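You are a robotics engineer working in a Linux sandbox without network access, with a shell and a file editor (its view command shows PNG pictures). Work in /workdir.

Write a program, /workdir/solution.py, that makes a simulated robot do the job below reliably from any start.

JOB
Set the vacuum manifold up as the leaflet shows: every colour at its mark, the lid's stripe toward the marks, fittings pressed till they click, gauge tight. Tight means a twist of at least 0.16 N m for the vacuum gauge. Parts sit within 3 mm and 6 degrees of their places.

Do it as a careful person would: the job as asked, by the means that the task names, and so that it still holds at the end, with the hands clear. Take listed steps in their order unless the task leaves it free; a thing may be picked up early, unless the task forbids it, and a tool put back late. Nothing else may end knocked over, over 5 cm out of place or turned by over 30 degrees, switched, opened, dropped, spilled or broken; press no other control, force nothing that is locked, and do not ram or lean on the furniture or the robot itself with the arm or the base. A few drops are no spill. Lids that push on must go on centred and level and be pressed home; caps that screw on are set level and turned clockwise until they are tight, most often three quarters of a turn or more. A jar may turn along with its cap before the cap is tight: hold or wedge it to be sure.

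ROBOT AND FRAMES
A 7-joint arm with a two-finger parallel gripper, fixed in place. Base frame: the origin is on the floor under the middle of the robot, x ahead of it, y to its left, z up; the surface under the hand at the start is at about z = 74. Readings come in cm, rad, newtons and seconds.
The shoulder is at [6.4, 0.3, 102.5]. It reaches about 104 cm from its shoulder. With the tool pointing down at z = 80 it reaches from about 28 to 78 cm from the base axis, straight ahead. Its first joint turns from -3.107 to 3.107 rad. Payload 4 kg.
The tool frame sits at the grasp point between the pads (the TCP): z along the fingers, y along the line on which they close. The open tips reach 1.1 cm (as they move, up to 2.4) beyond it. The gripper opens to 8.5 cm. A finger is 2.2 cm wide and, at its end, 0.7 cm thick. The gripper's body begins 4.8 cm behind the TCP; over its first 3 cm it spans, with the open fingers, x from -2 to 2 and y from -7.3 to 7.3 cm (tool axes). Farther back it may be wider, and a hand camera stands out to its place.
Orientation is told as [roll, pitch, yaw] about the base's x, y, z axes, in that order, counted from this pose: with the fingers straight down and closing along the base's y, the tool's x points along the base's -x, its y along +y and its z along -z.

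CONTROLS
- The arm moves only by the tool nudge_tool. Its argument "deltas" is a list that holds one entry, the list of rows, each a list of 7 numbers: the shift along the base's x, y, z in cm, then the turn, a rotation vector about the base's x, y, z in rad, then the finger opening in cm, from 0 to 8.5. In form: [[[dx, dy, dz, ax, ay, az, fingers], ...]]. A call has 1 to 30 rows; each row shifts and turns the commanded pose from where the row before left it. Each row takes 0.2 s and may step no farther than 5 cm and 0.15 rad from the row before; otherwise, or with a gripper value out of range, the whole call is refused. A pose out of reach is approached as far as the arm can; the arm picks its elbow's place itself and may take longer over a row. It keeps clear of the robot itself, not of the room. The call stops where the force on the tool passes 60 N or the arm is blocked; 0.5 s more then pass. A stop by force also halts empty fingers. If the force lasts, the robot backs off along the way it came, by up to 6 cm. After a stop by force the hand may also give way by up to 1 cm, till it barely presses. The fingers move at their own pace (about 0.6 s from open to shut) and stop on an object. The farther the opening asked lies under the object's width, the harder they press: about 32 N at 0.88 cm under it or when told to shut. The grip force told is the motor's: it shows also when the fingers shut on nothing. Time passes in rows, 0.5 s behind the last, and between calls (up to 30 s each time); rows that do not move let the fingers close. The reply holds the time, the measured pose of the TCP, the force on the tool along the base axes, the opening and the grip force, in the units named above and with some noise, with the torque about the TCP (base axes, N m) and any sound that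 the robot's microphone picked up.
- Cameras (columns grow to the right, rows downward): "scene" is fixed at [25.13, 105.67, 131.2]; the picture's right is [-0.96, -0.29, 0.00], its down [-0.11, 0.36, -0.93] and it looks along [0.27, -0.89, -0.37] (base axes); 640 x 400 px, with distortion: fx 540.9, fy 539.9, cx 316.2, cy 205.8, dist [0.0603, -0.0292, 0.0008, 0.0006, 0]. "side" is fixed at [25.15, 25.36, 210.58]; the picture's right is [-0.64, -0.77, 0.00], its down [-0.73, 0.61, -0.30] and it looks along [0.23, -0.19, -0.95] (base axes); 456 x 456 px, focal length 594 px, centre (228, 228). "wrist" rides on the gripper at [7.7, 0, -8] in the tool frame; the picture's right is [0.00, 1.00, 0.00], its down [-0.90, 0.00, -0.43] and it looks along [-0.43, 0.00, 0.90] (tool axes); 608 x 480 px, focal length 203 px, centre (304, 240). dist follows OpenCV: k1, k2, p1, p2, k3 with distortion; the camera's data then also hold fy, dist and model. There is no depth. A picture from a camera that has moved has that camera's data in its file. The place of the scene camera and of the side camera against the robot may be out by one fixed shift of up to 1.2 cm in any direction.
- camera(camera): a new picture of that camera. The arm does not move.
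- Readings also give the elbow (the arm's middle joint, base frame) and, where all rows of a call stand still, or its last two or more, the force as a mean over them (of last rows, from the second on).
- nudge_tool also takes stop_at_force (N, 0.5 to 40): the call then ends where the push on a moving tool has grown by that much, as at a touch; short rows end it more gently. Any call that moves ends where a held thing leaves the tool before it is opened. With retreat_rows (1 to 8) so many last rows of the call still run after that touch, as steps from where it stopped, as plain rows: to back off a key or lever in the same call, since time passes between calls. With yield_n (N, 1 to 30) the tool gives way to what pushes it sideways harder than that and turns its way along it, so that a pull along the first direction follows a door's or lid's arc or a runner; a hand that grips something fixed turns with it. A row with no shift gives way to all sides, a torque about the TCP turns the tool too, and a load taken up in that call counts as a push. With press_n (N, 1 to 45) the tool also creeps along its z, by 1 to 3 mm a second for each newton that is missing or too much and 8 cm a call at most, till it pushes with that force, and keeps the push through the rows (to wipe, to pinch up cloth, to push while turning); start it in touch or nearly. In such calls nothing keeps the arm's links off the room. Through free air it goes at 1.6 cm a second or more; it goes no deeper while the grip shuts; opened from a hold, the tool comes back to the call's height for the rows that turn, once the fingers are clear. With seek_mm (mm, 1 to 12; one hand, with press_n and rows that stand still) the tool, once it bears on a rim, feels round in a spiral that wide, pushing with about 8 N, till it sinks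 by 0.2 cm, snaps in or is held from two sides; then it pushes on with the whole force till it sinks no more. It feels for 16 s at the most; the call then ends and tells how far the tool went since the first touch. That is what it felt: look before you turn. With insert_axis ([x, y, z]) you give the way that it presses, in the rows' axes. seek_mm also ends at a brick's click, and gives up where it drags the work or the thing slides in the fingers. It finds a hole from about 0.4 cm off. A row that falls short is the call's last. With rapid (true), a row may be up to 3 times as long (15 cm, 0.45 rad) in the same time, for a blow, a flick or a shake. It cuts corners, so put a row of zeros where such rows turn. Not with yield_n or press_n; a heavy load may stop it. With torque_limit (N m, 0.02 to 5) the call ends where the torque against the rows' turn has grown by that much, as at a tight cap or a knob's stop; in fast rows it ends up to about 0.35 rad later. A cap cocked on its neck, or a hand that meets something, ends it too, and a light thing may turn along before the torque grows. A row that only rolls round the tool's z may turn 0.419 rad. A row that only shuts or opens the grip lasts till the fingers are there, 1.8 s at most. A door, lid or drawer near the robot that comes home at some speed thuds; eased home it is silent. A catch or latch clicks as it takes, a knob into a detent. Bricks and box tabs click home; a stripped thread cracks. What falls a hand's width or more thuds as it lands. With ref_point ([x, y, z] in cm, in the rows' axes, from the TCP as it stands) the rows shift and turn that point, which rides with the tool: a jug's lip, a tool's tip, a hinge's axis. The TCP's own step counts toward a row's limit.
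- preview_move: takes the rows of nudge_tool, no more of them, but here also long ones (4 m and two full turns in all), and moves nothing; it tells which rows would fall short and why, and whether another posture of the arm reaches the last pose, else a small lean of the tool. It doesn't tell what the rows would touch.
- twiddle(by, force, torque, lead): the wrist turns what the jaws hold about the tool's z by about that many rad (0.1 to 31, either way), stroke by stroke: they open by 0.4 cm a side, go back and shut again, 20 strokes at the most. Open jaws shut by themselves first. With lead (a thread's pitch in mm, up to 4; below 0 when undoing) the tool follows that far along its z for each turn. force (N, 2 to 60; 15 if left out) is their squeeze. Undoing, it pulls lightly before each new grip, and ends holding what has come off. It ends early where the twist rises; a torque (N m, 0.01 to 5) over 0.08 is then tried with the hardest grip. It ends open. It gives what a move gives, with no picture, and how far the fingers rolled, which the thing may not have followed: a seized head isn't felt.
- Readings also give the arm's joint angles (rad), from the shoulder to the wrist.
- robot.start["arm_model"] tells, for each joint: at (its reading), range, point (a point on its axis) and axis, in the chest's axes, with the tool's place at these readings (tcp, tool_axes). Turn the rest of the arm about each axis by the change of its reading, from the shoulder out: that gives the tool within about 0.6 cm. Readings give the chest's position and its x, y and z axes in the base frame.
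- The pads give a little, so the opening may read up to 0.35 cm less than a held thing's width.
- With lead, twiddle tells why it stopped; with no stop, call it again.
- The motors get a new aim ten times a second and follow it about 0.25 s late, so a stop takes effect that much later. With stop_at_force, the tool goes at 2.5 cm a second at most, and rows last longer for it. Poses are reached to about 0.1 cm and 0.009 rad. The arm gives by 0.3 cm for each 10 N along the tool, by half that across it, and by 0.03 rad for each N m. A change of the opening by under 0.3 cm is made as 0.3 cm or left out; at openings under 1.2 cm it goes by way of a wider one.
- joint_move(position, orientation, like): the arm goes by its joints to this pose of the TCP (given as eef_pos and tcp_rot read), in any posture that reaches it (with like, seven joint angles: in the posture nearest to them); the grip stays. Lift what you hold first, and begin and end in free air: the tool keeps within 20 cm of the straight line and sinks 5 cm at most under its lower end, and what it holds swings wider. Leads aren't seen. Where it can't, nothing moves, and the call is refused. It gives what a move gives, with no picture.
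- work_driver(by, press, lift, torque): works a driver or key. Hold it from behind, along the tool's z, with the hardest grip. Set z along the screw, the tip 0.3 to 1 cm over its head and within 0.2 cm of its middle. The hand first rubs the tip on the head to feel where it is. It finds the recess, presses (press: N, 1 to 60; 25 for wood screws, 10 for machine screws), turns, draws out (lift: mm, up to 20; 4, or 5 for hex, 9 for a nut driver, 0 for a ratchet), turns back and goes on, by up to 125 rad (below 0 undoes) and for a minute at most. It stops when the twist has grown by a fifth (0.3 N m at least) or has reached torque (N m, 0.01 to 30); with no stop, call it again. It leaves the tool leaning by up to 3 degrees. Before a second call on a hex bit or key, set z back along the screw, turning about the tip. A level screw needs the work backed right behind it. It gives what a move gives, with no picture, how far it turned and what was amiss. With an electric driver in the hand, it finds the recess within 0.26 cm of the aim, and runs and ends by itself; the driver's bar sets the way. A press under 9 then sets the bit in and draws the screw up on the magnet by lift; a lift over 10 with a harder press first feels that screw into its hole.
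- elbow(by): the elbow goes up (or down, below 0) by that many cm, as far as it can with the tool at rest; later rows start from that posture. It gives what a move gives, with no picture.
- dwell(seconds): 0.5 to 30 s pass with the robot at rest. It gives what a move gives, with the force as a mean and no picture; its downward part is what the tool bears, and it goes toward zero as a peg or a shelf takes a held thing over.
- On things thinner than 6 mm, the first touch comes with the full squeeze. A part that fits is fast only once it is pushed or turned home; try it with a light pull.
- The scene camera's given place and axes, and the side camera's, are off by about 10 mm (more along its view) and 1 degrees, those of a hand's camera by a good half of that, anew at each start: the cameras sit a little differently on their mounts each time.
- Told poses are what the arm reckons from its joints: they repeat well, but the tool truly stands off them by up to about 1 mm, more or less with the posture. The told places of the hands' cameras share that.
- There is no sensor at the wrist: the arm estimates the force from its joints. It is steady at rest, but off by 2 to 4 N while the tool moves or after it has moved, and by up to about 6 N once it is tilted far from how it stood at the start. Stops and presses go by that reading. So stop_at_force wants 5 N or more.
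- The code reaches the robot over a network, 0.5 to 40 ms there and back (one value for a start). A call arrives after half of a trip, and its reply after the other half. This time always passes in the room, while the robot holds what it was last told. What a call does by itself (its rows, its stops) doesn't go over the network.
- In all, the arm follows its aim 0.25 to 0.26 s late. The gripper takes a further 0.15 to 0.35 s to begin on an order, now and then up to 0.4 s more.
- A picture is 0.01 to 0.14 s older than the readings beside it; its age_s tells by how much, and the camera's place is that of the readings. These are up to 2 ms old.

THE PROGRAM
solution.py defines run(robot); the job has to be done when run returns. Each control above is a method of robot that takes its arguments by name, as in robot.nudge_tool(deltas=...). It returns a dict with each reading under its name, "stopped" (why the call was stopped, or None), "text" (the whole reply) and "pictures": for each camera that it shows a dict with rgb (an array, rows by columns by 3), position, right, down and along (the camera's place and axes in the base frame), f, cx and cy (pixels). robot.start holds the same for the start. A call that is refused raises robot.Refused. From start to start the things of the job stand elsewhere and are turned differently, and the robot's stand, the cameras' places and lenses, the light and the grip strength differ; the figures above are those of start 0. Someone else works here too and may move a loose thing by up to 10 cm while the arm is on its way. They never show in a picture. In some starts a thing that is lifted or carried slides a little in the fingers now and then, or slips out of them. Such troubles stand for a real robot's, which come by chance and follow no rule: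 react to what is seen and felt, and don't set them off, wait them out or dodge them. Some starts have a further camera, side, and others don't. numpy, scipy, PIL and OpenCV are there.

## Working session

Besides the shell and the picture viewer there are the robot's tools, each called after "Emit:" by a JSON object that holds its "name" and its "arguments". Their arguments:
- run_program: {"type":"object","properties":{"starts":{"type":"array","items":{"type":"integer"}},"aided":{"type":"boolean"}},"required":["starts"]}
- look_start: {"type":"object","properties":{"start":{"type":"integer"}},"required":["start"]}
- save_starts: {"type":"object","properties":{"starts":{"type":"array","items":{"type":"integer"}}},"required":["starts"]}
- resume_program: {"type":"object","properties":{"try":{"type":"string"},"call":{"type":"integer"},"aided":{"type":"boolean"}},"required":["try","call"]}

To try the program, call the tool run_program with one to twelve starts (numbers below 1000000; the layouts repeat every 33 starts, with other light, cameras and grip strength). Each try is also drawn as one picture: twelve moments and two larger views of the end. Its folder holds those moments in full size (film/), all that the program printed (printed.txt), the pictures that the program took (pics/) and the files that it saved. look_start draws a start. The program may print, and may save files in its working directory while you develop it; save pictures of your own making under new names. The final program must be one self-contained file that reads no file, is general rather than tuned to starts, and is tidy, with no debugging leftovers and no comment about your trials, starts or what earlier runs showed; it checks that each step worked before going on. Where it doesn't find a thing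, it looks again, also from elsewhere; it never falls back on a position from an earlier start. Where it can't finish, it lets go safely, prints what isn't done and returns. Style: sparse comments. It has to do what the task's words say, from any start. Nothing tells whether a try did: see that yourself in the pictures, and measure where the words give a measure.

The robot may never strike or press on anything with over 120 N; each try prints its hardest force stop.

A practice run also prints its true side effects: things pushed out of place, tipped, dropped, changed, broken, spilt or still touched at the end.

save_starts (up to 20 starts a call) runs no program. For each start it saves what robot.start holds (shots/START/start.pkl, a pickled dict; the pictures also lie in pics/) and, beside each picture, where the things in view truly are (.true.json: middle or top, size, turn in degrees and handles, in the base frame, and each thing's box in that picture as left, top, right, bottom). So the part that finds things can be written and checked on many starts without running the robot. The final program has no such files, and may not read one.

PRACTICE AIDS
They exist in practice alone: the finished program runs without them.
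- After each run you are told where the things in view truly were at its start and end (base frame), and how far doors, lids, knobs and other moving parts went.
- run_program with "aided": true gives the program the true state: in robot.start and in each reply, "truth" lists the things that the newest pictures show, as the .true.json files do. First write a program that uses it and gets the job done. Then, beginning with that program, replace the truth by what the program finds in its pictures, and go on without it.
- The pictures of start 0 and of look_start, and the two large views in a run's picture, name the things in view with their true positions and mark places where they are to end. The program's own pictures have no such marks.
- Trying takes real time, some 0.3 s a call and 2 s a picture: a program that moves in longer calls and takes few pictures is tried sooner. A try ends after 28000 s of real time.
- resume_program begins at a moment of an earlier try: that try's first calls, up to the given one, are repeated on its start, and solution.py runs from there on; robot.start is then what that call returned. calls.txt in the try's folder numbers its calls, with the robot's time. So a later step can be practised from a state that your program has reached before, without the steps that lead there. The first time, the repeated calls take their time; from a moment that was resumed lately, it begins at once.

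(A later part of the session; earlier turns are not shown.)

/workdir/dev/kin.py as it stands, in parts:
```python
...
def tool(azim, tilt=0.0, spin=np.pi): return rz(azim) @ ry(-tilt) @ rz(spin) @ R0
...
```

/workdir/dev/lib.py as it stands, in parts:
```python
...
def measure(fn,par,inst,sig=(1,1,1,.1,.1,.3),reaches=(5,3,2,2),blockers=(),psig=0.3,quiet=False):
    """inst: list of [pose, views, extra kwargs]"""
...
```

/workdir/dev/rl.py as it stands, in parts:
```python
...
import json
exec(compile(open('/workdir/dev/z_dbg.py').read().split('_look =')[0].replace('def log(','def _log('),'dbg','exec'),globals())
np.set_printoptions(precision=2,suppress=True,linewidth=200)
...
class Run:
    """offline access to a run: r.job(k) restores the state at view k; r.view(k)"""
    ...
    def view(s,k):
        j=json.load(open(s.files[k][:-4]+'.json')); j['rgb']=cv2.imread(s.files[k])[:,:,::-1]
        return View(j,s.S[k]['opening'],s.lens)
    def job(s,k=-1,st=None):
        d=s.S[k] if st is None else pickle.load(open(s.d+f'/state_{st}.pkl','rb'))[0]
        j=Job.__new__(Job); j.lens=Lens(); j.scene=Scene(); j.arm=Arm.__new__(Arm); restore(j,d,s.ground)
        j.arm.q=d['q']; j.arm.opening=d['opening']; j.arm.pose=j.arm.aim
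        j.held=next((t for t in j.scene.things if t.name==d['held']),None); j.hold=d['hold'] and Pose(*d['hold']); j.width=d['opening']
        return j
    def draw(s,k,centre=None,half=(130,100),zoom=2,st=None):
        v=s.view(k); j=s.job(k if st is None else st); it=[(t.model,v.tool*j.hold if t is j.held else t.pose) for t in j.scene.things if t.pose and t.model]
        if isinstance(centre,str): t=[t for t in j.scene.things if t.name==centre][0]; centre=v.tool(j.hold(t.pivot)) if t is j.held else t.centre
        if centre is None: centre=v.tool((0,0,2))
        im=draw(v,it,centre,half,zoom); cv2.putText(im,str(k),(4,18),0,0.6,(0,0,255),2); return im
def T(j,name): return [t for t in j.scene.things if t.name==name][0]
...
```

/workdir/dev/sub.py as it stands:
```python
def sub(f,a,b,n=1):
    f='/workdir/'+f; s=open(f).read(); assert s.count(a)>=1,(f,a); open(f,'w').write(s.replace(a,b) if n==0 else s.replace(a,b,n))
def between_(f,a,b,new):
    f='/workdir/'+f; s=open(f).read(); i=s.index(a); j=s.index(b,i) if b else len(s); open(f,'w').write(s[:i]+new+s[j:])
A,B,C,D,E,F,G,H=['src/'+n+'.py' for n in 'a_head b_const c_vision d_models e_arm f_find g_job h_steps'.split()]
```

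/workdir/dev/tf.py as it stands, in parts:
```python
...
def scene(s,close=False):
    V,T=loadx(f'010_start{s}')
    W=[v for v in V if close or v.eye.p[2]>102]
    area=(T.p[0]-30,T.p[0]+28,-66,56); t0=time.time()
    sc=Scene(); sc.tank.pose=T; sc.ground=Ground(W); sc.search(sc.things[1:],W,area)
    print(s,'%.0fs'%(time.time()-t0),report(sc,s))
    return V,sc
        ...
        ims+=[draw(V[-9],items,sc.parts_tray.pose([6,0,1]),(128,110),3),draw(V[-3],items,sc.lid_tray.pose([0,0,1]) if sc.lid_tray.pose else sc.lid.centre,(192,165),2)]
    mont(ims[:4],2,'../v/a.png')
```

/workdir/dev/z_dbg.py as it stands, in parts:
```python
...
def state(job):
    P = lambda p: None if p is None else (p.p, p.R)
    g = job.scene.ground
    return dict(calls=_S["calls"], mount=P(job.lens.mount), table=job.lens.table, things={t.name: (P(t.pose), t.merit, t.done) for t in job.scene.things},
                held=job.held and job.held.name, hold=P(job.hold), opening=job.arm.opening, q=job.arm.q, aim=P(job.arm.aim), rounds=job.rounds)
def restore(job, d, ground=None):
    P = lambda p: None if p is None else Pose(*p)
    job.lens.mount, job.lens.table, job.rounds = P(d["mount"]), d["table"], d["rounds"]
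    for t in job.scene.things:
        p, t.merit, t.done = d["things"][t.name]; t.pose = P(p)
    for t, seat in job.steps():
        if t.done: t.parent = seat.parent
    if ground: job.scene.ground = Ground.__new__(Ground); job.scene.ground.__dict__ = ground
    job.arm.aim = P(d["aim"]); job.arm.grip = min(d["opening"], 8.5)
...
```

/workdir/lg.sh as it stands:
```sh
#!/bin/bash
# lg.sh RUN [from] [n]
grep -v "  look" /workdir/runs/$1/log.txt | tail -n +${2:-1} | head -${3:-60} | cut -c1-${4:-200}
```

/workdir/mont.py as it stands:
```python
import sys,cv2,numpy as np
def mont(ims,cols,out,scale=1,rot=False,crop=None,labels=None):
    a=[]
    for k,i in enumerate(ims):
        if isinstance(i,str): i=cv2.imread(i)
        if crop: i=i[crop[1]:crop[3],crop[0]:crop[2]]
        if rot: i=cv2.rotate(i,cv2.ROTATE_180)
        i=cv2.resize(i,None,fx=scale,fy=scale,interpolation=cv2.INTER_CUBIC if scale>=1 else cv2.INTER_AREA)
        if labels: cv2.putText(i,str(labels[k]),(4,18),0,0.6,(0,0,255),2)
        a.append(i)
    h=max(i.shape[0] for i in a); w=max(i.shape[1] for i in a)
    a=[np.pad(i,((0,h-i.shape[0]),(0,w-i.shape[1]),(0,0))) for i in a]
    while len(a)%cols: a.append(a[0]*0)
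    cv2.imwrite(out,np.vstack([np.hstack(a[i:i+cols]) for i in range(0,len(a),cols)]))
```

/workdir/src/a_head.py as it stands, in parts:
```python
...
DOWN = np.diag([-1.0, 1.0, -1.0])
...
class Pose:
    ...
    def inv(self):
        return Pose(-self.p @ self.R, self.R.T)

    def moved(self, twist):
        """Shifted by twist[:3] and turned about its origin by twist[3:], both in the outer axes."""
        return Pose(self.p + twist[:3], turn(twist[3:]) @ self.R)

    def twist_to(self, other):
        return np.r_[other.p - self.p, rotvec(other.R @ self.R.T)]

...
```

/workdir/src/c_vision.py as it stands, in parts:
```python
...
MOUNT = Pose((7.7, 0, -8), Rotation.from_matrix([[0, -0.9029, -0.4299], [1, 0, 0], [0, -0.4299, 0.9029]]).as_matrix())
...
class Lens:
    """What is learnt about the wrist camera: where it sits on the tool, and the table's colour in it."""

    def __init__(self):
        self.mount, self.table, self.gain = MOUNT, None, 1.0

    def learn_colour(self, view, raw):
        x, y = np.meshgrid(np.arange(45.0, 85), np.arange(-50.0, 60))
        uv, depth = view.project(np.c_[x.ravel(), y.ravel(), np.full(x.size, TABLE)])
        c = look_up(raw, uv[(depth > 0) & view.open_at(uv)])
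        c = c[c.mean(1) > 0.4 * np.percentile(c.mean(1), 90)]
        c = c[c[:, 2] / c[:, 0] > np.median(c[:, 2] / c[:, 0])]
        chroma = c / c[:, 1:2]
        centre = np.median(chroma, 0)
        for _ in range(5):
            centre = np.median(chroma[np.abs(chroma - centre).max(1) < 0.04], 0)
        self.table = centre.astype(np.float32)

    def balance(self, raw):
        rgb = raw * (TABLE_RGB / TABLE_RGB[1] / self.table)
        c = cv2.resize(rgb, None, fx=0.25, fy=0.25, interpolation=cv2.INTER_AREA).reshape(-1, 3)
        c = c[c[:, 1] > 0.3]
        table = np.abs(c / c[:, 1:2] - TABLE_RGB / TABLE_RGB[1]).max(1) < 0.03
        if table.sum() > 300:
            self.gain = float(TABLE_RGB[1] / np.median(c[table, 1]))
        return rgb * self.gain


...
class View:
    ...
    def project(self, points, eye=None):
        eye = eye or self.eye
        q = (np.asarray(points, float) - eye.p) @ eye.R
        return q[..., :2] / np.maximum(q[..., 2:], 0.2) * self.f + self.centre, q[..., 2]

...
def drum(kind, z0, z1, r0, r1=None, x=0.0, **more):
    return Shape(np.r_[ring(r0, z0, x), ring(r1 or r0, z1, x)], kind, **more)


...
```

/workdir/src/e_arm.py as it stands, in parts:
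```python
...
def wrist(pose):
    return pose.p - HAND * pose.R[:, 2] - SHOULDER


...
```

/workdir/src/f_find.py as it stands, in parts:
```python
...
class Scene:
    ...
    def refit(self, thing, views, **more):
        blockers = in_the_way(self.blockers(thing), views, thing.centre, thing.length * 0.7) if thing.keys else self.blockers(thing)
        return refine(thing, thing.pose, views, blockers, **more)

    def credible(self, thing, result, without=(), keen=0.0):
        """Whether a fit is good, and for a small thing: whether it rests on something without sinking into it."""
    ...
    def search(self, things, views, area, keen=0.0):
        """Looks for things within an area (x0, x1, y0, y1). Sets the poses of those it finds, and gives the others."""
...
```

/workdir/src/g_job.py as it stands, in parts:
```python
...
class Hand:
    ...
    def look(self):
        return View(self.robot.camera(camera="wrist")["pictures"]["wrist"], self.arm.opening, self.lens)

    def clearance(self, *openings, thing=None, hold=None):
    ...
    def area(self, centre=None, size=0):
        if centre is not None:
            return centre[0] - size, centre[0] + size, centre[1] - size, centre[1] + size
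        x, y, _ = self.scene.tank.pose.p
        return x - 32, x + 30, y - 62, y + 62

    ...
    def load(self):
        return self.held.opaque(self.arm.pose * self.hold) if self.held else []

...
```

```bash
cd /workdir; ./lg.sh 027_start7 226 400 170 | grep -v "tank 0\.\|refit parts" | awk '/purple stopcock attempt [1-5]|blue stopcock attempt [1-5]|plug attempt [1-5]|red column attempt [1-5]/{s=1} /MARK/{s=0} !s' | head -90
```

```text
1267  1999 MARK blue stopcock False real 1750
1267  1999 purple stopcock attempt 0
1272  2010   refit blue column 0.69 464 [-0.12 -0.05 -0.17]
1272  2010   refit purple stopcock 0.71 214 [-0.06 -0.11 -0.05]
1272  2010   searched ['green stopcock'] missing ['green stopcock']
1272  2010   at [57.13 45.81 74.56] [-1.    0.02 -0.04] yaw 88.2 merit 0.71 seat [64.07 -4.33 85.56]
1272  2010   SETBACK no grip
1304  2046 MARK purple stopcock False real 1791
1304  2046 plug attempt 0
1308  2050   refit plug 0.15 60 [-0.05 -0.15 -0.04]
1308  2050   searched ['green stopcock', 'plug'] missing ['green stopcock', 'plug']
1340  2097   refit plug 0.00 79 [-0.64 -0.01 -0.52]
1340  2097   searched ['green stopcock', 'plug'] missing ['green stopcock', 'plug']
1372  2143   refit plug 0.11 66 [ 0.09  0.1  -0.2 ]
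1372  2143   searched ['green stopcock', 'plug'] missing ['green stopcock', 'plug']
1404  2187   refit plug 0.00 61 [0.02 0.12 0.06]
1404  2187   searched ['green stopcock', 'plug'] missing ['green stopcock', 'plug']
1436  2236   refit plug 0.31 67 [-0.38 -0.1  -0.01]
1436  2236   searched ['green stopcock', 'plug'] missing ['green stopcock', 'plug']
1492  2308   SETBACK not found
2445  3776 MARK plug False real 3289
2445  3776 red column attempt 0
2449  3780   refit red column 0.60 458 [ 0.05 -0.03  0.1 ]
2449  3780   searched ['green stopcock'] missing ['green stopcock']
2449  3780   at [62.35 34.45 75.74] [0.29 0.96 0.04] yaw -16.2 merit 0.60 seat [62.63 12.23 87.87]
2449  3780   SETBACK no grip
2481  3834 MARK red column False real 3344
2481  3834 yellow column attempt 0
2485  3837   refit yellow column 0.64 367 [0.01 0.03 0.03]
2485  3837   searched ['green stopcock'] missing ['green stopcock']
2485  3837   at [47.63 33.98 75.8 ] [0.03 1.   0.05] yaw -1.3 merit 0.64 seat [63.09  8.84 87.93]
2485  3837   grip cost 1.35 open 8.10 lean 3 [-0.07 -1.03  3.5 ] axis [ 0.  1. -0.] tried 1
2489  3849   last look 0.78 127, all 0.71 [-0.02 -0.02 -0.12]
2491  3851   at grip [-0.07 -0.02 -0.  ] [-1.6 -0.9 -0.1] None
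2492  3853   shut 7.04 of 7.00 34.9 [-1.6 -0.2 -0.5] None
2495  3855   hold firm 0.28 133 [-0.04 -0.03 -0.03 -0.   -0.    0.    0.  ] slid 0.43 [ 0.04 -0.07 -0.54  0.02 -0.02 -0.02 -0.  ]
2495  3855   SETBACK it slides in the fingers
2498  3875   push 6 {'seek_mm': 3} {'stopped': None, 'the tool went since the first touch': [0.14, 0.08, 0.02]}
2505  3882 yellow column attempt 1
2509  3884   refit yellow column 0.75 312 [-0.03  0.02 -0.54]
2509  3884   searched ['green stopcock'] missing ['green stopcock']
2509  3884   at [47.49 34.11 75.72] [0.08 1.   0.05] yaw -4.3 merit 0.75 seat [63.09  8.84 87.93]
2509  3884   grip cost 1.35 open 8.10 lean 3 [-0.07 -1.03  3.5 ] axis [ 0.  1. -0.] tried 1
2513  3892   last look 0.80 128, all 0.77 [-0.   -0.01  0.02]
2515  3895   at grip [0.02 0.   0.01] [-1.4 -0.6 -0.5] None
2516  3897   shut 7.04 of 7.00 34.9 [-1.5 -2.3 -2.4] None
2519  3899   hold firm 0.44 130 [-0.06 -0.02 -0.05 -0.01  0.    0.01  0.  ] slid 0.33 [-0.04 -0.01 -0.39  0.01  0.   -0.02  0.  ]
2527  3918 yellow column attempt 2
2531  3922   refit yellow column 0.73 358 [-0.09  0.04  0.17]
2531  3922   searched ['green stopcock'] missing ['green stopcock']
2531  3922   at [ 53.15 -11.1   74.7 ] [-0.71  0.7   0.05] yaw 45.6 merit 0.73 seat [63.09  8.84 87.93]
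2531  3922   grip cost 0.71 open 2.60 lean 62 [-0.08 -1.4   5.45] axis [-0.42 -0.   -0.91] tried 1
2535  3928   last look 0.69 126, all 0.59 [ 0.    0.   -0.01]
2537  3931   at grip [ 0.03 -0.04  0.02] [ 1.9  0.1 -0.1] None
2538  3932   shut 1.43 of 1.50 35.3 [2.7 0.  0. ] None
2541  3934   hold firm 0.39 49 [ 0.02 -0.02  0.02  0.    0.   -0.    0.  ] slid 0.63 [-0.34 -0.01  0.61  0.    0.2   0.   -0.  ]
2543  3940   hold firm 0.31 71 [-0.   -0.01  0.   -0.   -0.    0.    0.  ] slid 0.42 [ 0.12 -0.01 -0.09 -0.   -0.13  0.   -0.  ]
2543  3940   sight lid 0.63 304 [-0.17 -0.12  0.  ]
2543  3940   hover error [-0.55 -0.02 -1.34 -0.01  0.12 -0.  ]
2545  3942   hold firm 0.40 54 [ 0. -0.  0. -0. -0.  0. -0.] slid 0.40 [ 0.06 -0.   -0.04 -0.   -0.    0.    0.  ]
2545  3942   sight lid 0.66 304 [0.02 0.01 0.11]
2545  3942   hover error [ 0.01 -0.11 -0.05  0.    0.   -0.  ]
2547  3943   over [0.01 0.05 1.24] tilt [-0.1  0.2] F [ 0.7 -0.8 -1.2]
2548  3946   lowered [-0.05  0.07  0.59] tilt [-0.1  0.2] F [-0.6 -1.4 -1.3] True
2549  3959   push 6 {'seek_mm': 2.0} {'stopped': 'stopped in row 2: it sank and bears again, or is held from two sides; the commanded pose is now the measured one', 'the 
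2549  3959   sought [ 0.21  0.   -0.24] tilt [-0.4 -0. ] F [-0.2 -1.6 -1.4]
2550  3961   push 15 {} {'stopped': None}
2550  3961   pressed 15 [ 0.15  0.03 -0.24] tilt [-1.  -0.3] F [-5.8 -1.5 14.9]
2551  3963   push 24 {} {'stopped': None}
2551  3963   pressed 24 [ 0.07  0.03 -0.24] tilt [-1.6 -0.4] F [-7.2 -1.6 24.5]
2552  3964   push 30 {} {'stopped': None}
2552  3964   pressed 30 [-0.02  0.06 -0.26] tilt [-2.2 -0.5] F [-6.7 -0.9 29.6]
2553  3966   push 36 {} {'stopped': None}
2553  3966   pressed 36 [-0.27  0.09 -0.42] tilt [-2.8 -0.6] F [-2.5 -0.4 35.4]
2554  3968   push 44 {} {'stopped': None}
2554  3968   pressed 44 [-0.02 -0.03 -2.28] tilt [-2.5 -0.6] F [-3.6  0.  31.5]
2555  3970   push 3 {} {'stopped': None}
2555  3970   eased [ 0.3  -0.01 -2.28] tilt [-1.  -0.1] F [ 1.2 -0.7  2.9]
2556  3972   HEARD thud
2559  3975 yellow column attempt 3
2565  3988   refit yellow column 0.00 223 [0.07 0.09 0.36]
2565  3988   searched ['yellow column', 'green stopcock'] missing ['yellow column', 'green stopcock']
2597  4037   refit yellow column 0.74 282 [-0.07  0.14  0.05]
2597  4037   searched ['green stopcock'] missing ['green stopcock']
2597  4037   at [72.91  0.06 74.74] [0.7  0.71 0.03] yaw -43.4 merit 0.74 seat [62.98  8.67 87.93]
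2597  4037   grip cost 2.15 open 2.60 lean 14 [-1.31 -1.67  3.02] axis [ 0.98 -0.    0.21] tried 1
2601  4047   last look 0.75 122, all 0.70 [-0.02  0.02  0.07]
2603  4051   at grip [0.01 0.16 0.03] [-1.  -2.9  0. ] None
2604  4052   shut 1.49 of 1.50 35.0 [ 0.4 -3.6 -0.8] None
2607  4055   hold firm 0.55 99 [ 0.02 -0.04  0.01 -0.   -0.    0.    0.  ] slid 0.64 [-0.21 -0.04  0.4  -0.   -0.11  0.   -0.  ]
```

```bash
cd /workdir/dev; cat > t.py <<'E'
from rl import *
import re
for run in ('026_start1','026_start4','026_start5','026_start7','026_start9'):
    r=Run(run)
    L={int(l.split()[0]):l for l in open(r.d+'/replies.txt')}
    out=[]
    for k in range(len(r.S)):
        j=json.load(open(r.files[k][:-4]+'.json')); c=r.S[k]['calls']-1
        if 'eef_pos' not in L[c]: continue
        told=Pose(j["position"], Rotation.from_matrix(np.c_[j["right"], j["down"], j["along"]]).as_matrix())*MOUNT.inv()
        p=eval(re.search(r'eef_pos: (\[.*?\])',L[c]).group(1)); a=eval(re.search(r'tcp_rot: (\[.*?\])',L[c]).group(1))
        P=Pose(p,Rotation.from_euler('xyz',a).as_matrix()@DOWN)
        out.append(np.r_[P.twist_to(told)*[1,1,1,57.3,57.3,57.3],p])
    out=np.array(out); print(run,len(out),np.median(out[:,:6],0),out[:,:6].std(0), np.abs(out[:,:3]-np.median(out[:,:3],0)).max())
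    A=np.c_[np.ones(len(out)),out[:,6:]-[55,0,90]]; print(np.linalg.lstsq(A,out[:,:3],rcond=None)[0].T*[1,10,10,10])
E
python3 t.py
```

```text
Traceback (most recent call last):
  File "/workdir/dev/t.py", line 4, in <module>
    r=Run(run)
  File "/workdir/dev/rl.py", line 10, in __init__
    s.d=glob.glob(f'/workdir/runs/{name}')[0]; s.S=pickle.load(open(s.d+'/views.pkl','rb'))
        ~~~~~~~~~~~~~~~~~~~~~~~~~~~~~~~~~~^^^
IndexError: list index out of range
```

```bash
cd /workdir/dev; sed -i "s/'026_start1'/'025_start1'/" t.py; python3 t.py; cd ..; ./lg.sh 027_start7 1 900 170 | awk '$1>=2607' | head -40; grep "look [0-9]" runs/027_start7/log.txt | awk '$1>=1304 && $1<=1345 || $1>=2481 && $1<=2566 || $1>2596 {printf "%s:%s ",$1,$4}'
```

```text
025_start1 42 [ 0.07 -0.02  0.02 -0.09 -0.01 -0.04] [0.02 0.02 0.01 0.05 0.04 0.03] 0.05411792522325953
[[ 0.07  0.01  0.   -0.  ]
 [-0.03  0.01  0.   -0.01]
 [ 0.02 -0.   -0.    0.  ]]
026_start4 206 [ 0.04 -0.07  0.02  0.03  0.04  0.04] [0.02 0.02 0.02 0.04 0.04 0.03] 0.055030597257268
[[ 0.04  0.    0.   -0.  ]
 [-0.07 -0.    0.   -0.  ]
 [ 0.02 -0.    0.   -0.  ]]
026_start5 358 [-0.08 -0.    0.02 -0.01 -0.03  0.04] [0.02 0.02 0.03 0.04 0.04 0.04] 0.31915347123515403
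[[-0.08  0.   -0.    0.  ]
 [-0.    0.    0.   -0.  ]
 [ 0.02  0.01 -0.   -0.  ]]
026_start7 80 [-0.09  0.04  0.01  0.05 -0.05 -0.07] [0.03 0.03 0.03 0.07 0.06 0.06] 0.1169451672942472
[[-0.09 -0.    0.    0.02]
 [ 0.04 -0.   -0.   -0.  ]
 [ 0.02 -0.01  0.   -0.  ]]
026_start9 342 [ 0.08 -0.07  0.02 -0.04 -0.07 -0.04] [0.02 0.02 0.02 0.04 0.04 0.04] 0.06325736142457572
[[ 0.08  0.   -0.   -0.  ]
 [-0.07 -0.   -0.   -0.01]
 [ 0.02  0.    0.   -0.  ]]
2607  4055   hold firm 0.55 99 [ 0.02 -0.04  0.01 -0.   -0.    0.    0.  ] slid 0.64 [-0.21 -0.04  0.4  -0.   -0.11  0.   -0.  ]
2614  4068 yellow column attempt 4
2619  4072   refit yellow column 0.34 370 [-0.37 -0.14  0.04]
2619  4072   searched ['yellow column', 'green stopcock'] missing ['green stopcock']
2619  4072   at [47.33 -4.35 74.6 ] [ 0.47 -0.88  0.04] yaw 26.5 merit 0.77 seat [62.98  8.67 87.93]
2619  4072   grip cost 0.90 open 2.60 lean 52 [-0.81  1.46  5.21] axis [-0.57  0.   -0.82] tried 2
2623  4081   last look 0.75 128, all 0.66 [-0.01 -0.    0.  ]
2625  4083   at grip [ 0.09 -0.01  0.01] [-0.4 -2.2 -1.6] None
2626  4084   shut 1.43 of 1.50 34.8 [-0.2 -2.  -1.2] None
2629  4086   hold firm 0.47 73 [ 0.05 -0.04  0.05  0.    0.01 -0.    0.  ] slid 0.73 [-0.05 -0.03  0.2   0.    0.05 -0.    0.  ]
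2631  4092   hold firm 0.54 75 [ 0.   -0.01  0.01  0.    0.   -0.   -0.  ] slid 0.54 [-0.02 -0.01  0.03  0.   -0.   -0.   -0.  ]
2631  4092   sight tank 0.70 329 [0.08 0.1  0.35]
2631  4092   sight lid 0.59 307 [-0.05  0.11 -0.4 ]
2631  4092   hover error [ 0.1   0.31 -1.09  0.   -0.    0.  ]
2633  4093   hold firm 0.52 75 [ 0. -0.  0.  0. -0. -0. -0.] slid 0.52 [-0.05 -0.    0.05  0.   -0.   -0.   -0.  ]
2633  4093   sight tank 0.67 340 [ 0.03 -0.02  0.01]
2633  4093   sight lid 0.59 309 [-0.03  0.05 -0.06]
2633  4093   hover error [-0.13  0.08  0.05 -0.    0.01 -0.  ]
2635  4095   over [ 0.02 -0.01  1.27] tilt [0.  0.1] F [-0.4 -1.3 -2.2]
2636  4097   lowered [ 0.03 -0.02  0.69] tilt [0.1 0. ] F [-1.2 -1.4 -0.6] True
2637  4114   push 6 {'seek_mm': 2.0} {'stopped': None, 'the tool went since the first touch': [-0.12, -0.01, -0.01]}
2637  4114   sought [ 0.1  -0.01  0.69] tilt [-0.1 -0.1] F [-0.8 -4.5  3.9]
2639  4115   hold firm 0.50 75 [-0.02  0.   -0.02 -0.    0.    0.   -0.  ] slid 0.52 [ 0.05 -0.   -0.09 -0.    0.    0.   -0.  ]
2639  4115   sight tank 0.66 344 [-0.05 -0.02 -0.02]
2639  4115   sight lid 0.60 309 [0.07 0.06 0.06]
2639  4115   hover error [ 0.11 -0.22  0.05 -0.    0.    0.  ]
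2641  4116   hold firm 0.51 75 [-0.    0.01 -0.01 -0.    0.    0.   -0.  ] slid 0.41 [ 0.12 -0.03 -0.1   0.    0.01 -0.    0.  ]
2641  4116   sight tank 0.67 346 [0.02 0.02 0.02]
2641  4116   sight lid 0.60 309 [ 0.01 -0.    0.01]
2641  4116   hover error [ 0.09 -0.03 -0.06 -0.   -0.   -0.  ]
2643  4117   over [0.09 0.01 1.26] tilt [0. 0.] F [-1.  -2.8 -1.4]
2644  4120   lowered [ 0.12 -0.04  0.73] tilt [ 0.1 -0.1] F [ 0.1 -1.9 -1.8] True
2645  4130   push 6 {'seek_mm': 2.5} {'stopped': 'stopped in row 2: it sank and bears again, or is held from two sides; the commanded pose is now the measured one', 'the 
2645  4130   sought [ 0.53 -0.78 -2.59] tilt [-0.7 -1.4] F [-0.4 -2.6 -2.4]
2647  4133   hold firm 0.52 74 [-0.01  0.   -0.01 -0.    0.    0.   -0.  ] slid 0.54 [-0.    0.   -0.03 -0.    0.    0.   -0.  ]
2647  4133   sight tank 0.69 316 [-0.02  0.   -0.06]
2647  4133   sight lid 0.59 303 [ 0.04 -0.08 -0.05]
2647  4133   hover error [ 0.57 -0.76 -0.35 -0.03  0.01  0.  ]
2649  4134   hold firm 0.52 75 [-0.   -0.02 -0.    0.    0.   -0.    0.  ] slid 0.53 [ 0.09 -0.02 -0.08  0.    0.   -0.    0.  ]
2649  4134   sight tank 0.69 319 [-0.01 -0.    0.04]
1306:413 1308:414 1310:415 1312:416 1314:417 1316:418 1318:419 1320:420 1322:421 1324:422 1326:423 1328:424 1330:425 1332:426 1334:427 1336:428 1338:429 1340:430 1342:431 1344:432 2483:987 2485:988 2489:989 2489:look 2495:990 2507:991 2509:992 2513:993 2513:look 2519:994 2529:995 2531:996 2535:997 2535:look 2541:998 2543:999 2545:1000 2563:1001 2565:1002 2597:1018 2601:1019 2601:look 2607:1020 2617:1021 2619:1022 2623:1023 2623:look 2629:1024 2631:1025 2633:1026 2639:1027 2641:1028 2647:1029 2649:1030 2663:1031 2665:1032 2667:1033 2669:1034 
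```

```bash
cd /workdir/dev; cat > t.py <<'E'
from rl import *
r=Run('027_start7')
ims=[]
for k in (990,997,998,999,1019,1020,1023,1024,1025,1027):
    v=r.view(k); j=r.job(k); t=T(j,'yellow column')
    v.rgb=np.clip(v.rgb,0,1)**0.7
    pose=v.tool*j.hold if j.held is t else t.pose
    im=draw(v,[(t.model,pose)],pose((0,0,3.5)),(80 if k in (990,) else 60,60),2 if k==990 else 2.5); cv2.putText(im,str(k),(4,18),0,0.6,(0,0,255),2); ims.append(cv2.resize(im,(300,300)))
mont(ims,4,'../v/a.png')
E
python3 t.py; cd ..;  ./lg.sh 027_start7 1 900 150 | awk '$1>=2650' | head -22
```

```text
2651  4135   over [ 0.09 -0.08  1.26] tilt [ 0.5 -0. ] F [-0.4 -1.8 -2.6]
2652  4137   lowered [ 0.07 -0.01  0.73] tilt [ 0.5 -0. ] F [-0.8 -0.9 -2.6] True
2653  4145   push 6 {'seek_mm': 3.0} {'stopped': 'stopped in row 2: it sank and bears again, or is held from two sides; the commanded pose is now the 
2653  4145   sought [-0.26  0.2   0.06] tilt [-0.9 -0.9] F [-2.1 -0.8 -0.7]
2654  4146   HEARD snap
2654  4146   push 15 {} {'stopped': None, 'heard': 'snap'}
2654  4146   pressed 15 [-0.46  0.14 -0.06] tilt [-1.8 -1.1] F [-6.2 -2.7 16. ]
2655  4149   push 3 {} {'stopped': None}
2655  4149   eased [-0.33  0.15 -0.08] tilt [-1.3 -0.9] F [-2.1 -1.2  3.8]
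2659  4153 yellow column attempt 5
2665  4168   refit yellow column 0.58 248 [-0.36 -0.03  0.15]
2665  4168   searched ['green stopcock'] missing ['green stopcock']
2665  4168   at [62.98  8.62 87.99] [-0. -0.  1.] yaw 82.0 merit 0.58 seat [63.1   8.84 87.93]
2665  4168 MARK yellow column True real 3651
2665  4168 green column attempt 0
2669  4172   refit parts tray 0.60 856 [-0.01 -0.04 -0.01]
2669  4172   refit green column 0.65 409 [-0.02 -0.02 -0.07]
2669  4172   refit blue stopcock 0.50 205 [-0.05 -0.06 -0.05]
2669  4172   searched ['green stopcock'] missing ['green stopcock']
2669  4172 Traceback (most recent call last):
  File "solution.py", line 2038, in run
    ok = job.install(thing, seat); mark(job, thing.name + " " + str(ok))
```

View /workdir/v/a.png

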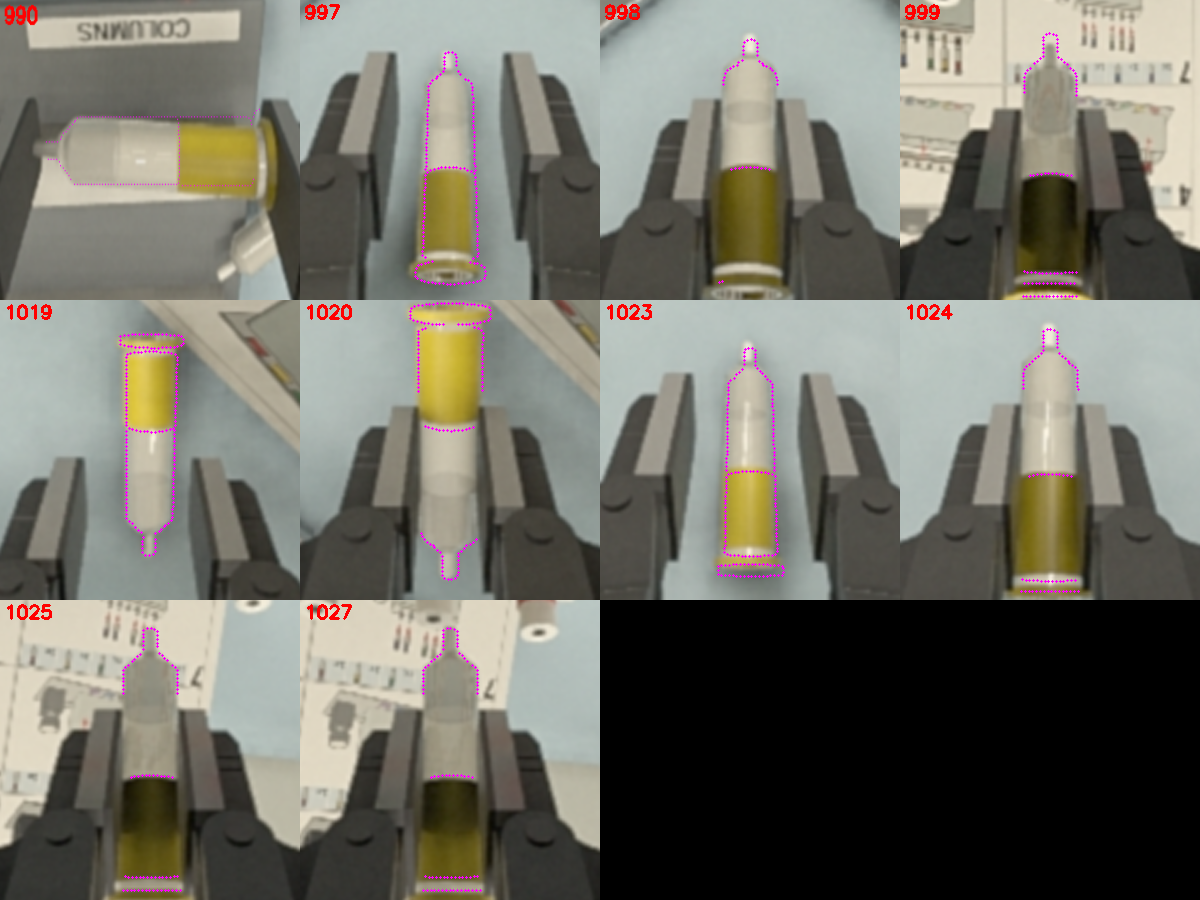

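```bash
cd /workdir/dev; python3 - <<'E'
from sub import *
sub(C,"""        self.mount, self.table, self.gain = MOUNT, None, 1.0
""","""        self.mount, self.table, self.gain, self.offsets = MOUNT, None, 1.0, []
""")
sub(C,'''"""What is learnt about the wrist camera: where it sits on the tool, and the table's colour in it."""''','''"""What is learnt about the wrist camera: where it sits on the tool, how its told place differs from the arm's, and the table's colour."""''')
sub(G,"""        return View(self.robot.camera(camera="wrist")["pictures"]["wrist"], self.arm.opening, self.lens)
""","""        view = View(self.robot.camera(camera="wrist")["pictures"]["wrist"], self.arm.opening, self.lens)
        self.lens.offsets.append(view.tool.twist_to(self.arm.pose))
        view.tool = view.tool.moved(np.median(self.lens.offsets, 0))
        return view
""")
sub('dev/z_dbg.py',"rounds=job.rounds)","rounds=job.rounds,\n                offset=np.median(job.lens.offsets, 0), fast=[t.name for t in job.scene.things if t.fast])")
sub('dev/z_dbg.py',"        p, t.merit, t.done = d[\"things\"][t.name]; t.pose = P(p)\n","        p, t.merit, t.done = d[\"things\"][t.name]; t.pose = P(p); t.fast = t.name in d.get('fast', ())\n")
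sub('dev/rl.py',"        return View(j,s.S[k]['opening'],s.lens)\n","        v=View(j,s.S[k]['opening'],s.lens); v.tool=v.tool.moved(s.S[k].get('offset',np.zeros(6))); return v\n")
E
python3 - <<'E'
import json,glob
f=sorted(glob.glob('/workdir/shots/7/pics/*wrist.true.json')+glob.glob('/workdir/shots/7/pics/*scene.true.json'))
for t in json.load(open(f[0])):
    print(t)
E
cat > t.py <<'E'
from rl import *
r=Run('027_start7')
def fn(rt=.2,zt=.8,rc=.32,zc=1.28,rb=.74,z1=4.32,z2=6.47,rband=.75,zf=6.8,rf=.92,colour='yellow'):
    return [drum("pale", 0, zt, rt), drum("pale", zt, zc, rc, rb), drum("pale", zc, z1, rb), drum(colour, z1, z2, rband), drum(colour, zf, 7.0, rf)]
par=dict(rt=.2,zt=.8,rc=.32,zc=1.28,rb=.74,z1=4.32,z2=6.47,rband=.75,zf=6.8,rf=.92)
for ks in ((987,988,989),(995,996,997),(1017,1018,1019),(1021,1022,1023)):
    pose=T(r.job(ks[-1]),'yellow column').pose
    measure(fn,par,[[pose,[r.view(k) for k in ks]]],reaches=(4,3,2,1.5))
E
python3 t.py
```

```text
time_s
things
{'rt': 0.204, 'zt': 0.827, 'rc': 0.354, 'zc': 1.243, 'rb': 0.758, 'z1': 4.392, 'z2': 6.432, 'rband': 0.769, 'zf': 6.784, 'rf': 0.963} mad 0.33
    [47.6  33.99 75.76] yaw -1.0 z [0.03 1.   0.04]
{'rt': 0.17, 'zt': 0.834, 'rc': 0.311, 'zc': 1.398, 'rb': 0.732, 'z1': 4.54, 'z2': 6.408, 'rband': 0.754, 'zf': 6.91, 'rf': 0.911} mad 0.29
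    [ 53.23 -11.16  74.62] yaw 46.2 z [-0.71  0.7   0.06]
{'rt': 0.174, 'zt': 0.869, 'rc': 0.156, 'zc': 1.531, 'rb': 0.719, 'z1': 4.632, 'z2': 6.496, 'rband': 0.754, 'zf': 6.982, 'rf': 0.932} mad 0.17
    [72.78 -0.02 74.85] yaw -42.9 z [0.7  0.71 0.04]
{'rt': 0.182, 'zt': 0.909, 'rc': 0.434, 'zc': 1.336, 'rb': 0.744, 'z1': 4.391, 'z2': 6.577, 'rband': 0.768, 'zf': 7.0, 'rf': 1.002} mad 0.23
    [47.28 -4.26 74.6 ] yaw 27.0 z [ 0.47 -0.88  0.04]
```

```bash
cd /workdir/dev; python3 - <<'E'
import json,glob
f=sorted(glob.glob('/workdir/shots/7/pics/*.true.json'))
seen=set()
for g in f:
  for t in json.load(open(g))['things']:
    k=t['name'].split()[-1]
    if k not in seen: seen.add(k); print({a:b for a,b in t.items() if a!='box'})
E
cat > t.py <<'E'
from rl import *
r=Run('027_start7')
ims=[]
for k,c in ((990,(304,240)),(998,(304,320)),(1020,(304,215)),(1024,(304,320))):
    v=r.view(k); im=cv2.imread(r.files[k]); im=(255*(im/255.)**0.7).astype(np.uint8)
    j=r.job(k); t=j.held; c=v.project((v.tool*j.hold)((0,0,3.8)))[0].astype(int)
    w=(100,40) if k==990 else (40,90)
    crop=im[c[1]-w[1]:c[1]+w[1],c[0]-w[0]:c[0]+w[0]]
    if k==990: crop=np.rot90(crop,-1)[10:190].copy()
    ims.append(cv2.resize(crop,None,fx=4,fy=4,interpolation=cv2.INTER_CUBIC))
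mont(ims,4,'../v/a.png')
E
python3 t.py
```

```text
{'name': 'manifold tank', 'centre': [63.6, 0.6, 79.1], 'size': [31.0, 11.0, 10.2], 'yaw': -84.0, 'tilt': 0, 'foot_top_z': [74.0, 84.2]}
{'name': 'collection rack', 'centre': [71.4, -31.2, 79.0], 'size': [21.1, 4.5, 7.9], 'yaw': -92.0, 'tilt': 0, 'foot_top_z': [75.1, 83.0]}
{'name': 'manifold lid', 'centre': [60.0, -32.4, 76.4], 'size': [22.4, 5.8, 2.7], 'yaw': -101.0, 'tilt': 0, 'foot_top_z': [75.1, 77.8]}
{'name': 'red collection tube', 'centre': [66.7, 34.7, 79.2], 'size': [1.6, 1.6, 7.6], 'yaw': -90.0, 'tilt': 0, 'foot_top_z': [75.4, 83.0]}
{'name': 'red stopcock', 'centre': [50.4, 22.1, 77.1], 'size': [1.2, 1.8, 3.2], 'yaw': -90.0, 'tilt': 0, 'foot_top_z': [75.5, 78.7]}
{'name': 'red filter column', 'centre': [63.3, 37.8, 75.9], 'size': [1.9, 1.9, 7.0], 'yaw': -29.0, 'tilt': 88, 'foot_top_z': [74.7, 77.1]}
{'name': 'blanking plug', 'centre': [52.3, -22.3, 75.7], 'size': [1.2, 1.2, 2.4], 'yaw': -100.0, 'tilt': 90, 'foot_top_z': [75.1, 76.3]}
```

View /workdir/v/a.png

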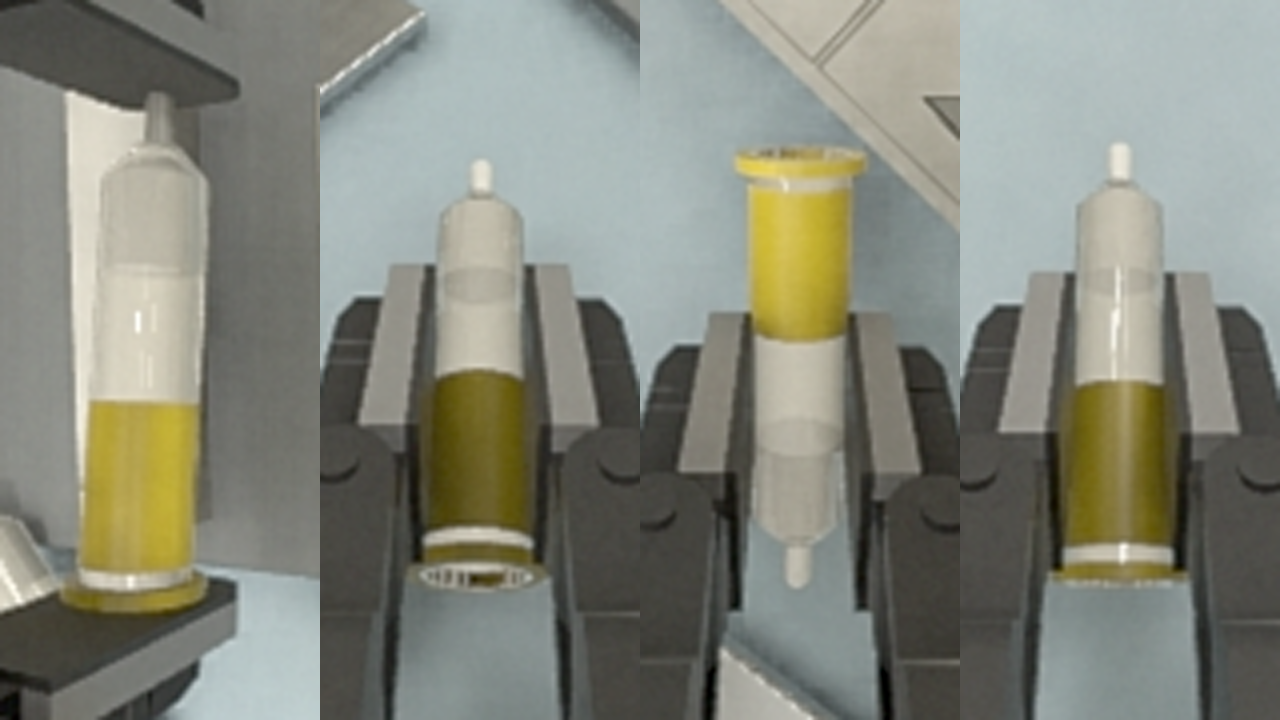

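```bash
cd /workdir/dev; cat > t.py <<'E'
from rl import *
import lib
lib.VERBOSE=1
r=Run('027_start7')
ims=[]
for k,name in ((413,'plug'),(414,'plug'),(429,'plug'),(430,'plug'),(52,'green stopcock'),(53,'green stopcock')):
    v=r.view(k); j=r.job(k); t=T(j,name)
    ims.append(draw(v,[(t.model,t.pose)],t.centre,(50,50),4))
mont(ims,3,'../v/a.png')
j=r.job(53); vs=[r.view(52),r.view(53)]; t=T(j,'green stopcock'); f=j.scene.refit(t,vs,reaches=(8,5,3,2,1.5)); print(f.score,f.edge,f.like,f.count,f.pose.p,f.pose.R[:,2],j.scene.credible(t,f))
print(j.scene.search([t],vs,j.area(t.centre,12)))
j=r.job(414); vs=[r.view(413),r.view(414)]; t=T(j,'plug'); print(t.pose.p,t.pose.R[:,2]);f=j.scene.refit(t,vs,reaches=(8,5,3,2,1.5)); print(f.score,f.edge,f.like,f.count,f.pose.p,f.pose.R[:,2],j.scene.credible(t,f))
print(j.scene.search([t],vs,j.area(t.centre,12)))
E
python3 t.py
```

```text
Traceback (most recent call last):
  File "/workdir/dev/t.py", line 8, in <module>
    ims.append(draw(v,[(t.model,t.pose)],t.centre,(50,50),4))
                                         ^^^^^^^^
  File "/workdir/src/d_models.py", line 148, in centre
    return self.pose(self.pivot)
           ~~~~~~~~~^^^^^^^^^^^^
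TypeError: 'NoneType' object is not callable
```

View /workdir/v/a.png

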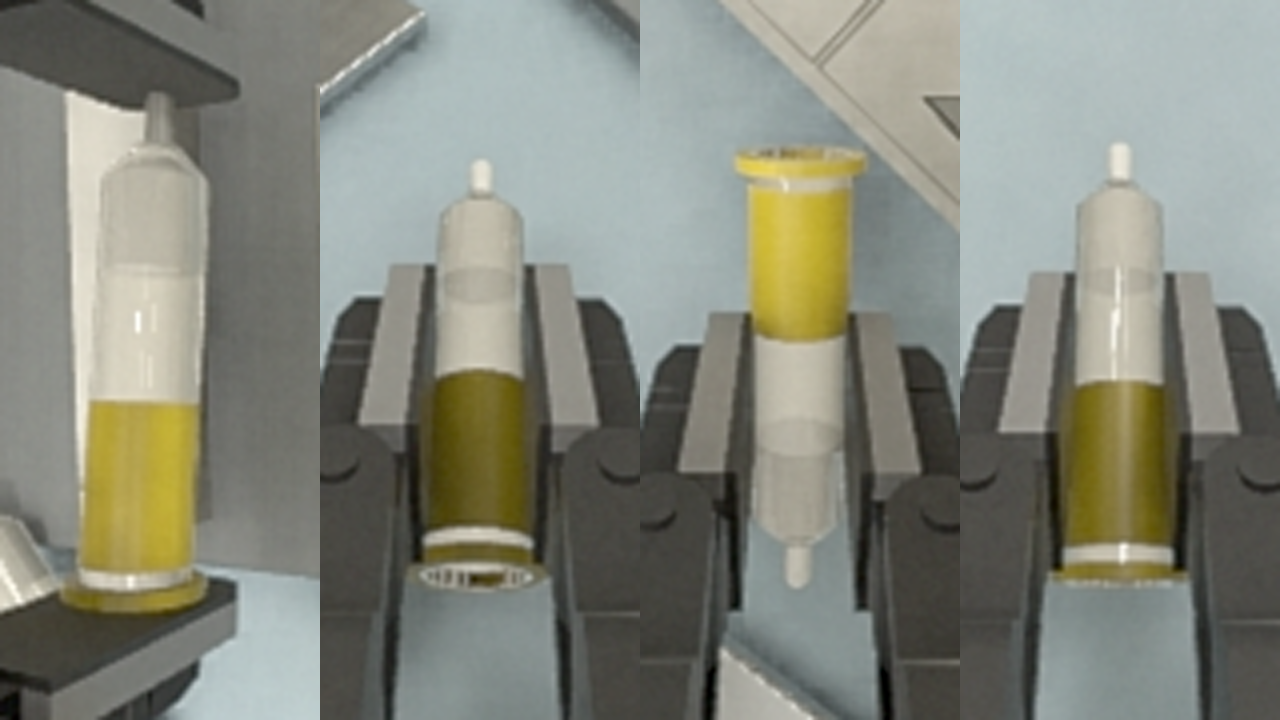

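```bash
cd /workdir/dev; sed -i "s/(52,'green stopcock'),(53,'green stopcock')/(51,'green stopcock'),(52,'green stopcock')/; s/j=r.job(53); vs=\[r.view(52),r.view(53)\]/j=r.job(52); vs=[r.view(51),r.view(52)]/" t.py; python3 t.py
```

```text
0.4696812080780008 0.44715375982061417 0.7726702534236505 192 [63.32  5.43 85.72] [ 0. -0.  1.] True
FITS green [[]]
[<lib.Stopcock object at 0x7f922252a670>]
[86.71 53.65 74.4 ] [-0.17 -0.56  0.81]
0.1469111774287595 0.1206064115030639 0.6626335932276258 60 [86.5  53.4  74.27] [-0.07 -0.5   0.86] False
FITS dark [[([87, 54, 81], '0.25 0.83 0.40'), ([89, 55, 79], '0.26 0.78 0.37')]]
[<lib.Plug object at 0x7f92225c09e0>]
```

View /workdir/v/a.png

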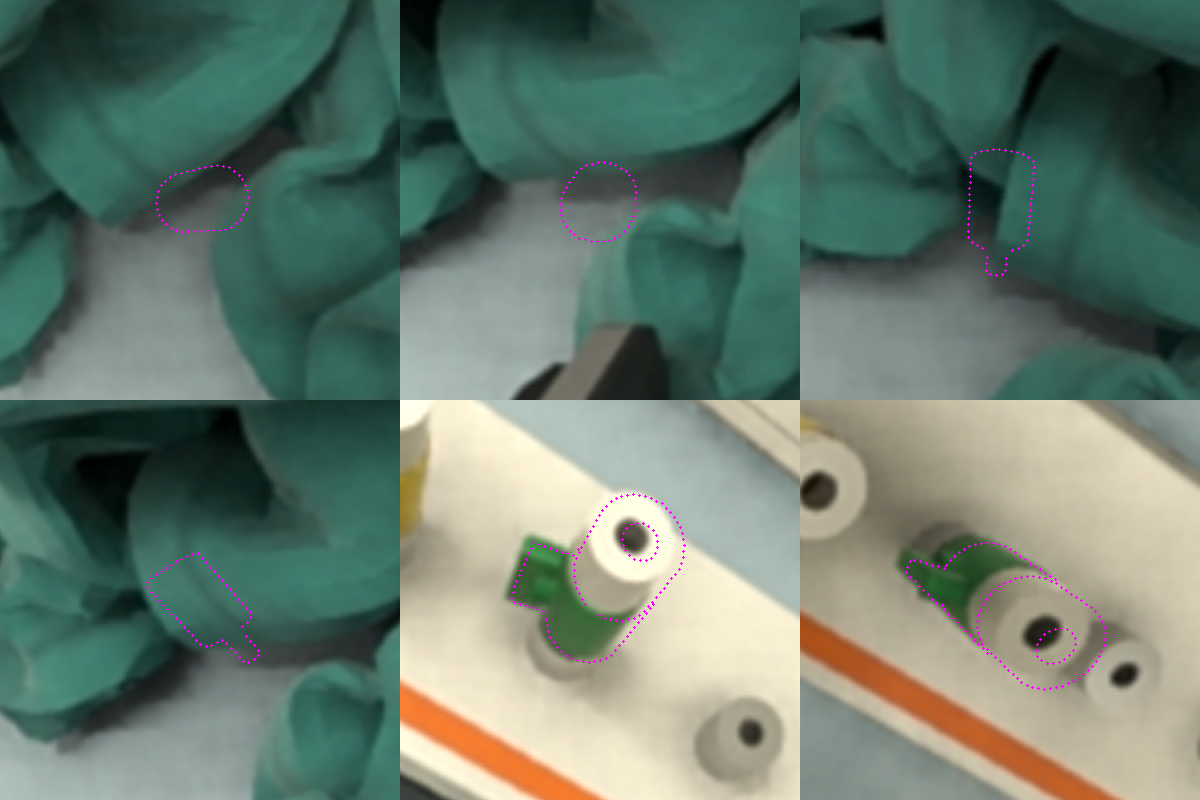

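```bash
cd /workdir/dev; cat > t.py <<'E'
from lib import *
ims=[]
for s in range(33):
    f=glob.glob(f'/workdir/shots/{s}/pics/*scene.png')[0]
    im=cv2.resize(cv2.imread(f),(320,200),interpolation=cv2.INTER_AREA); cv2.putText(im,str(s),(4,18),0,0.6,(0,0,255),2); ims.append(im)
mont(ims,5,'../v/a.png')
E
python3 t.py
```

```text
(no output)
```

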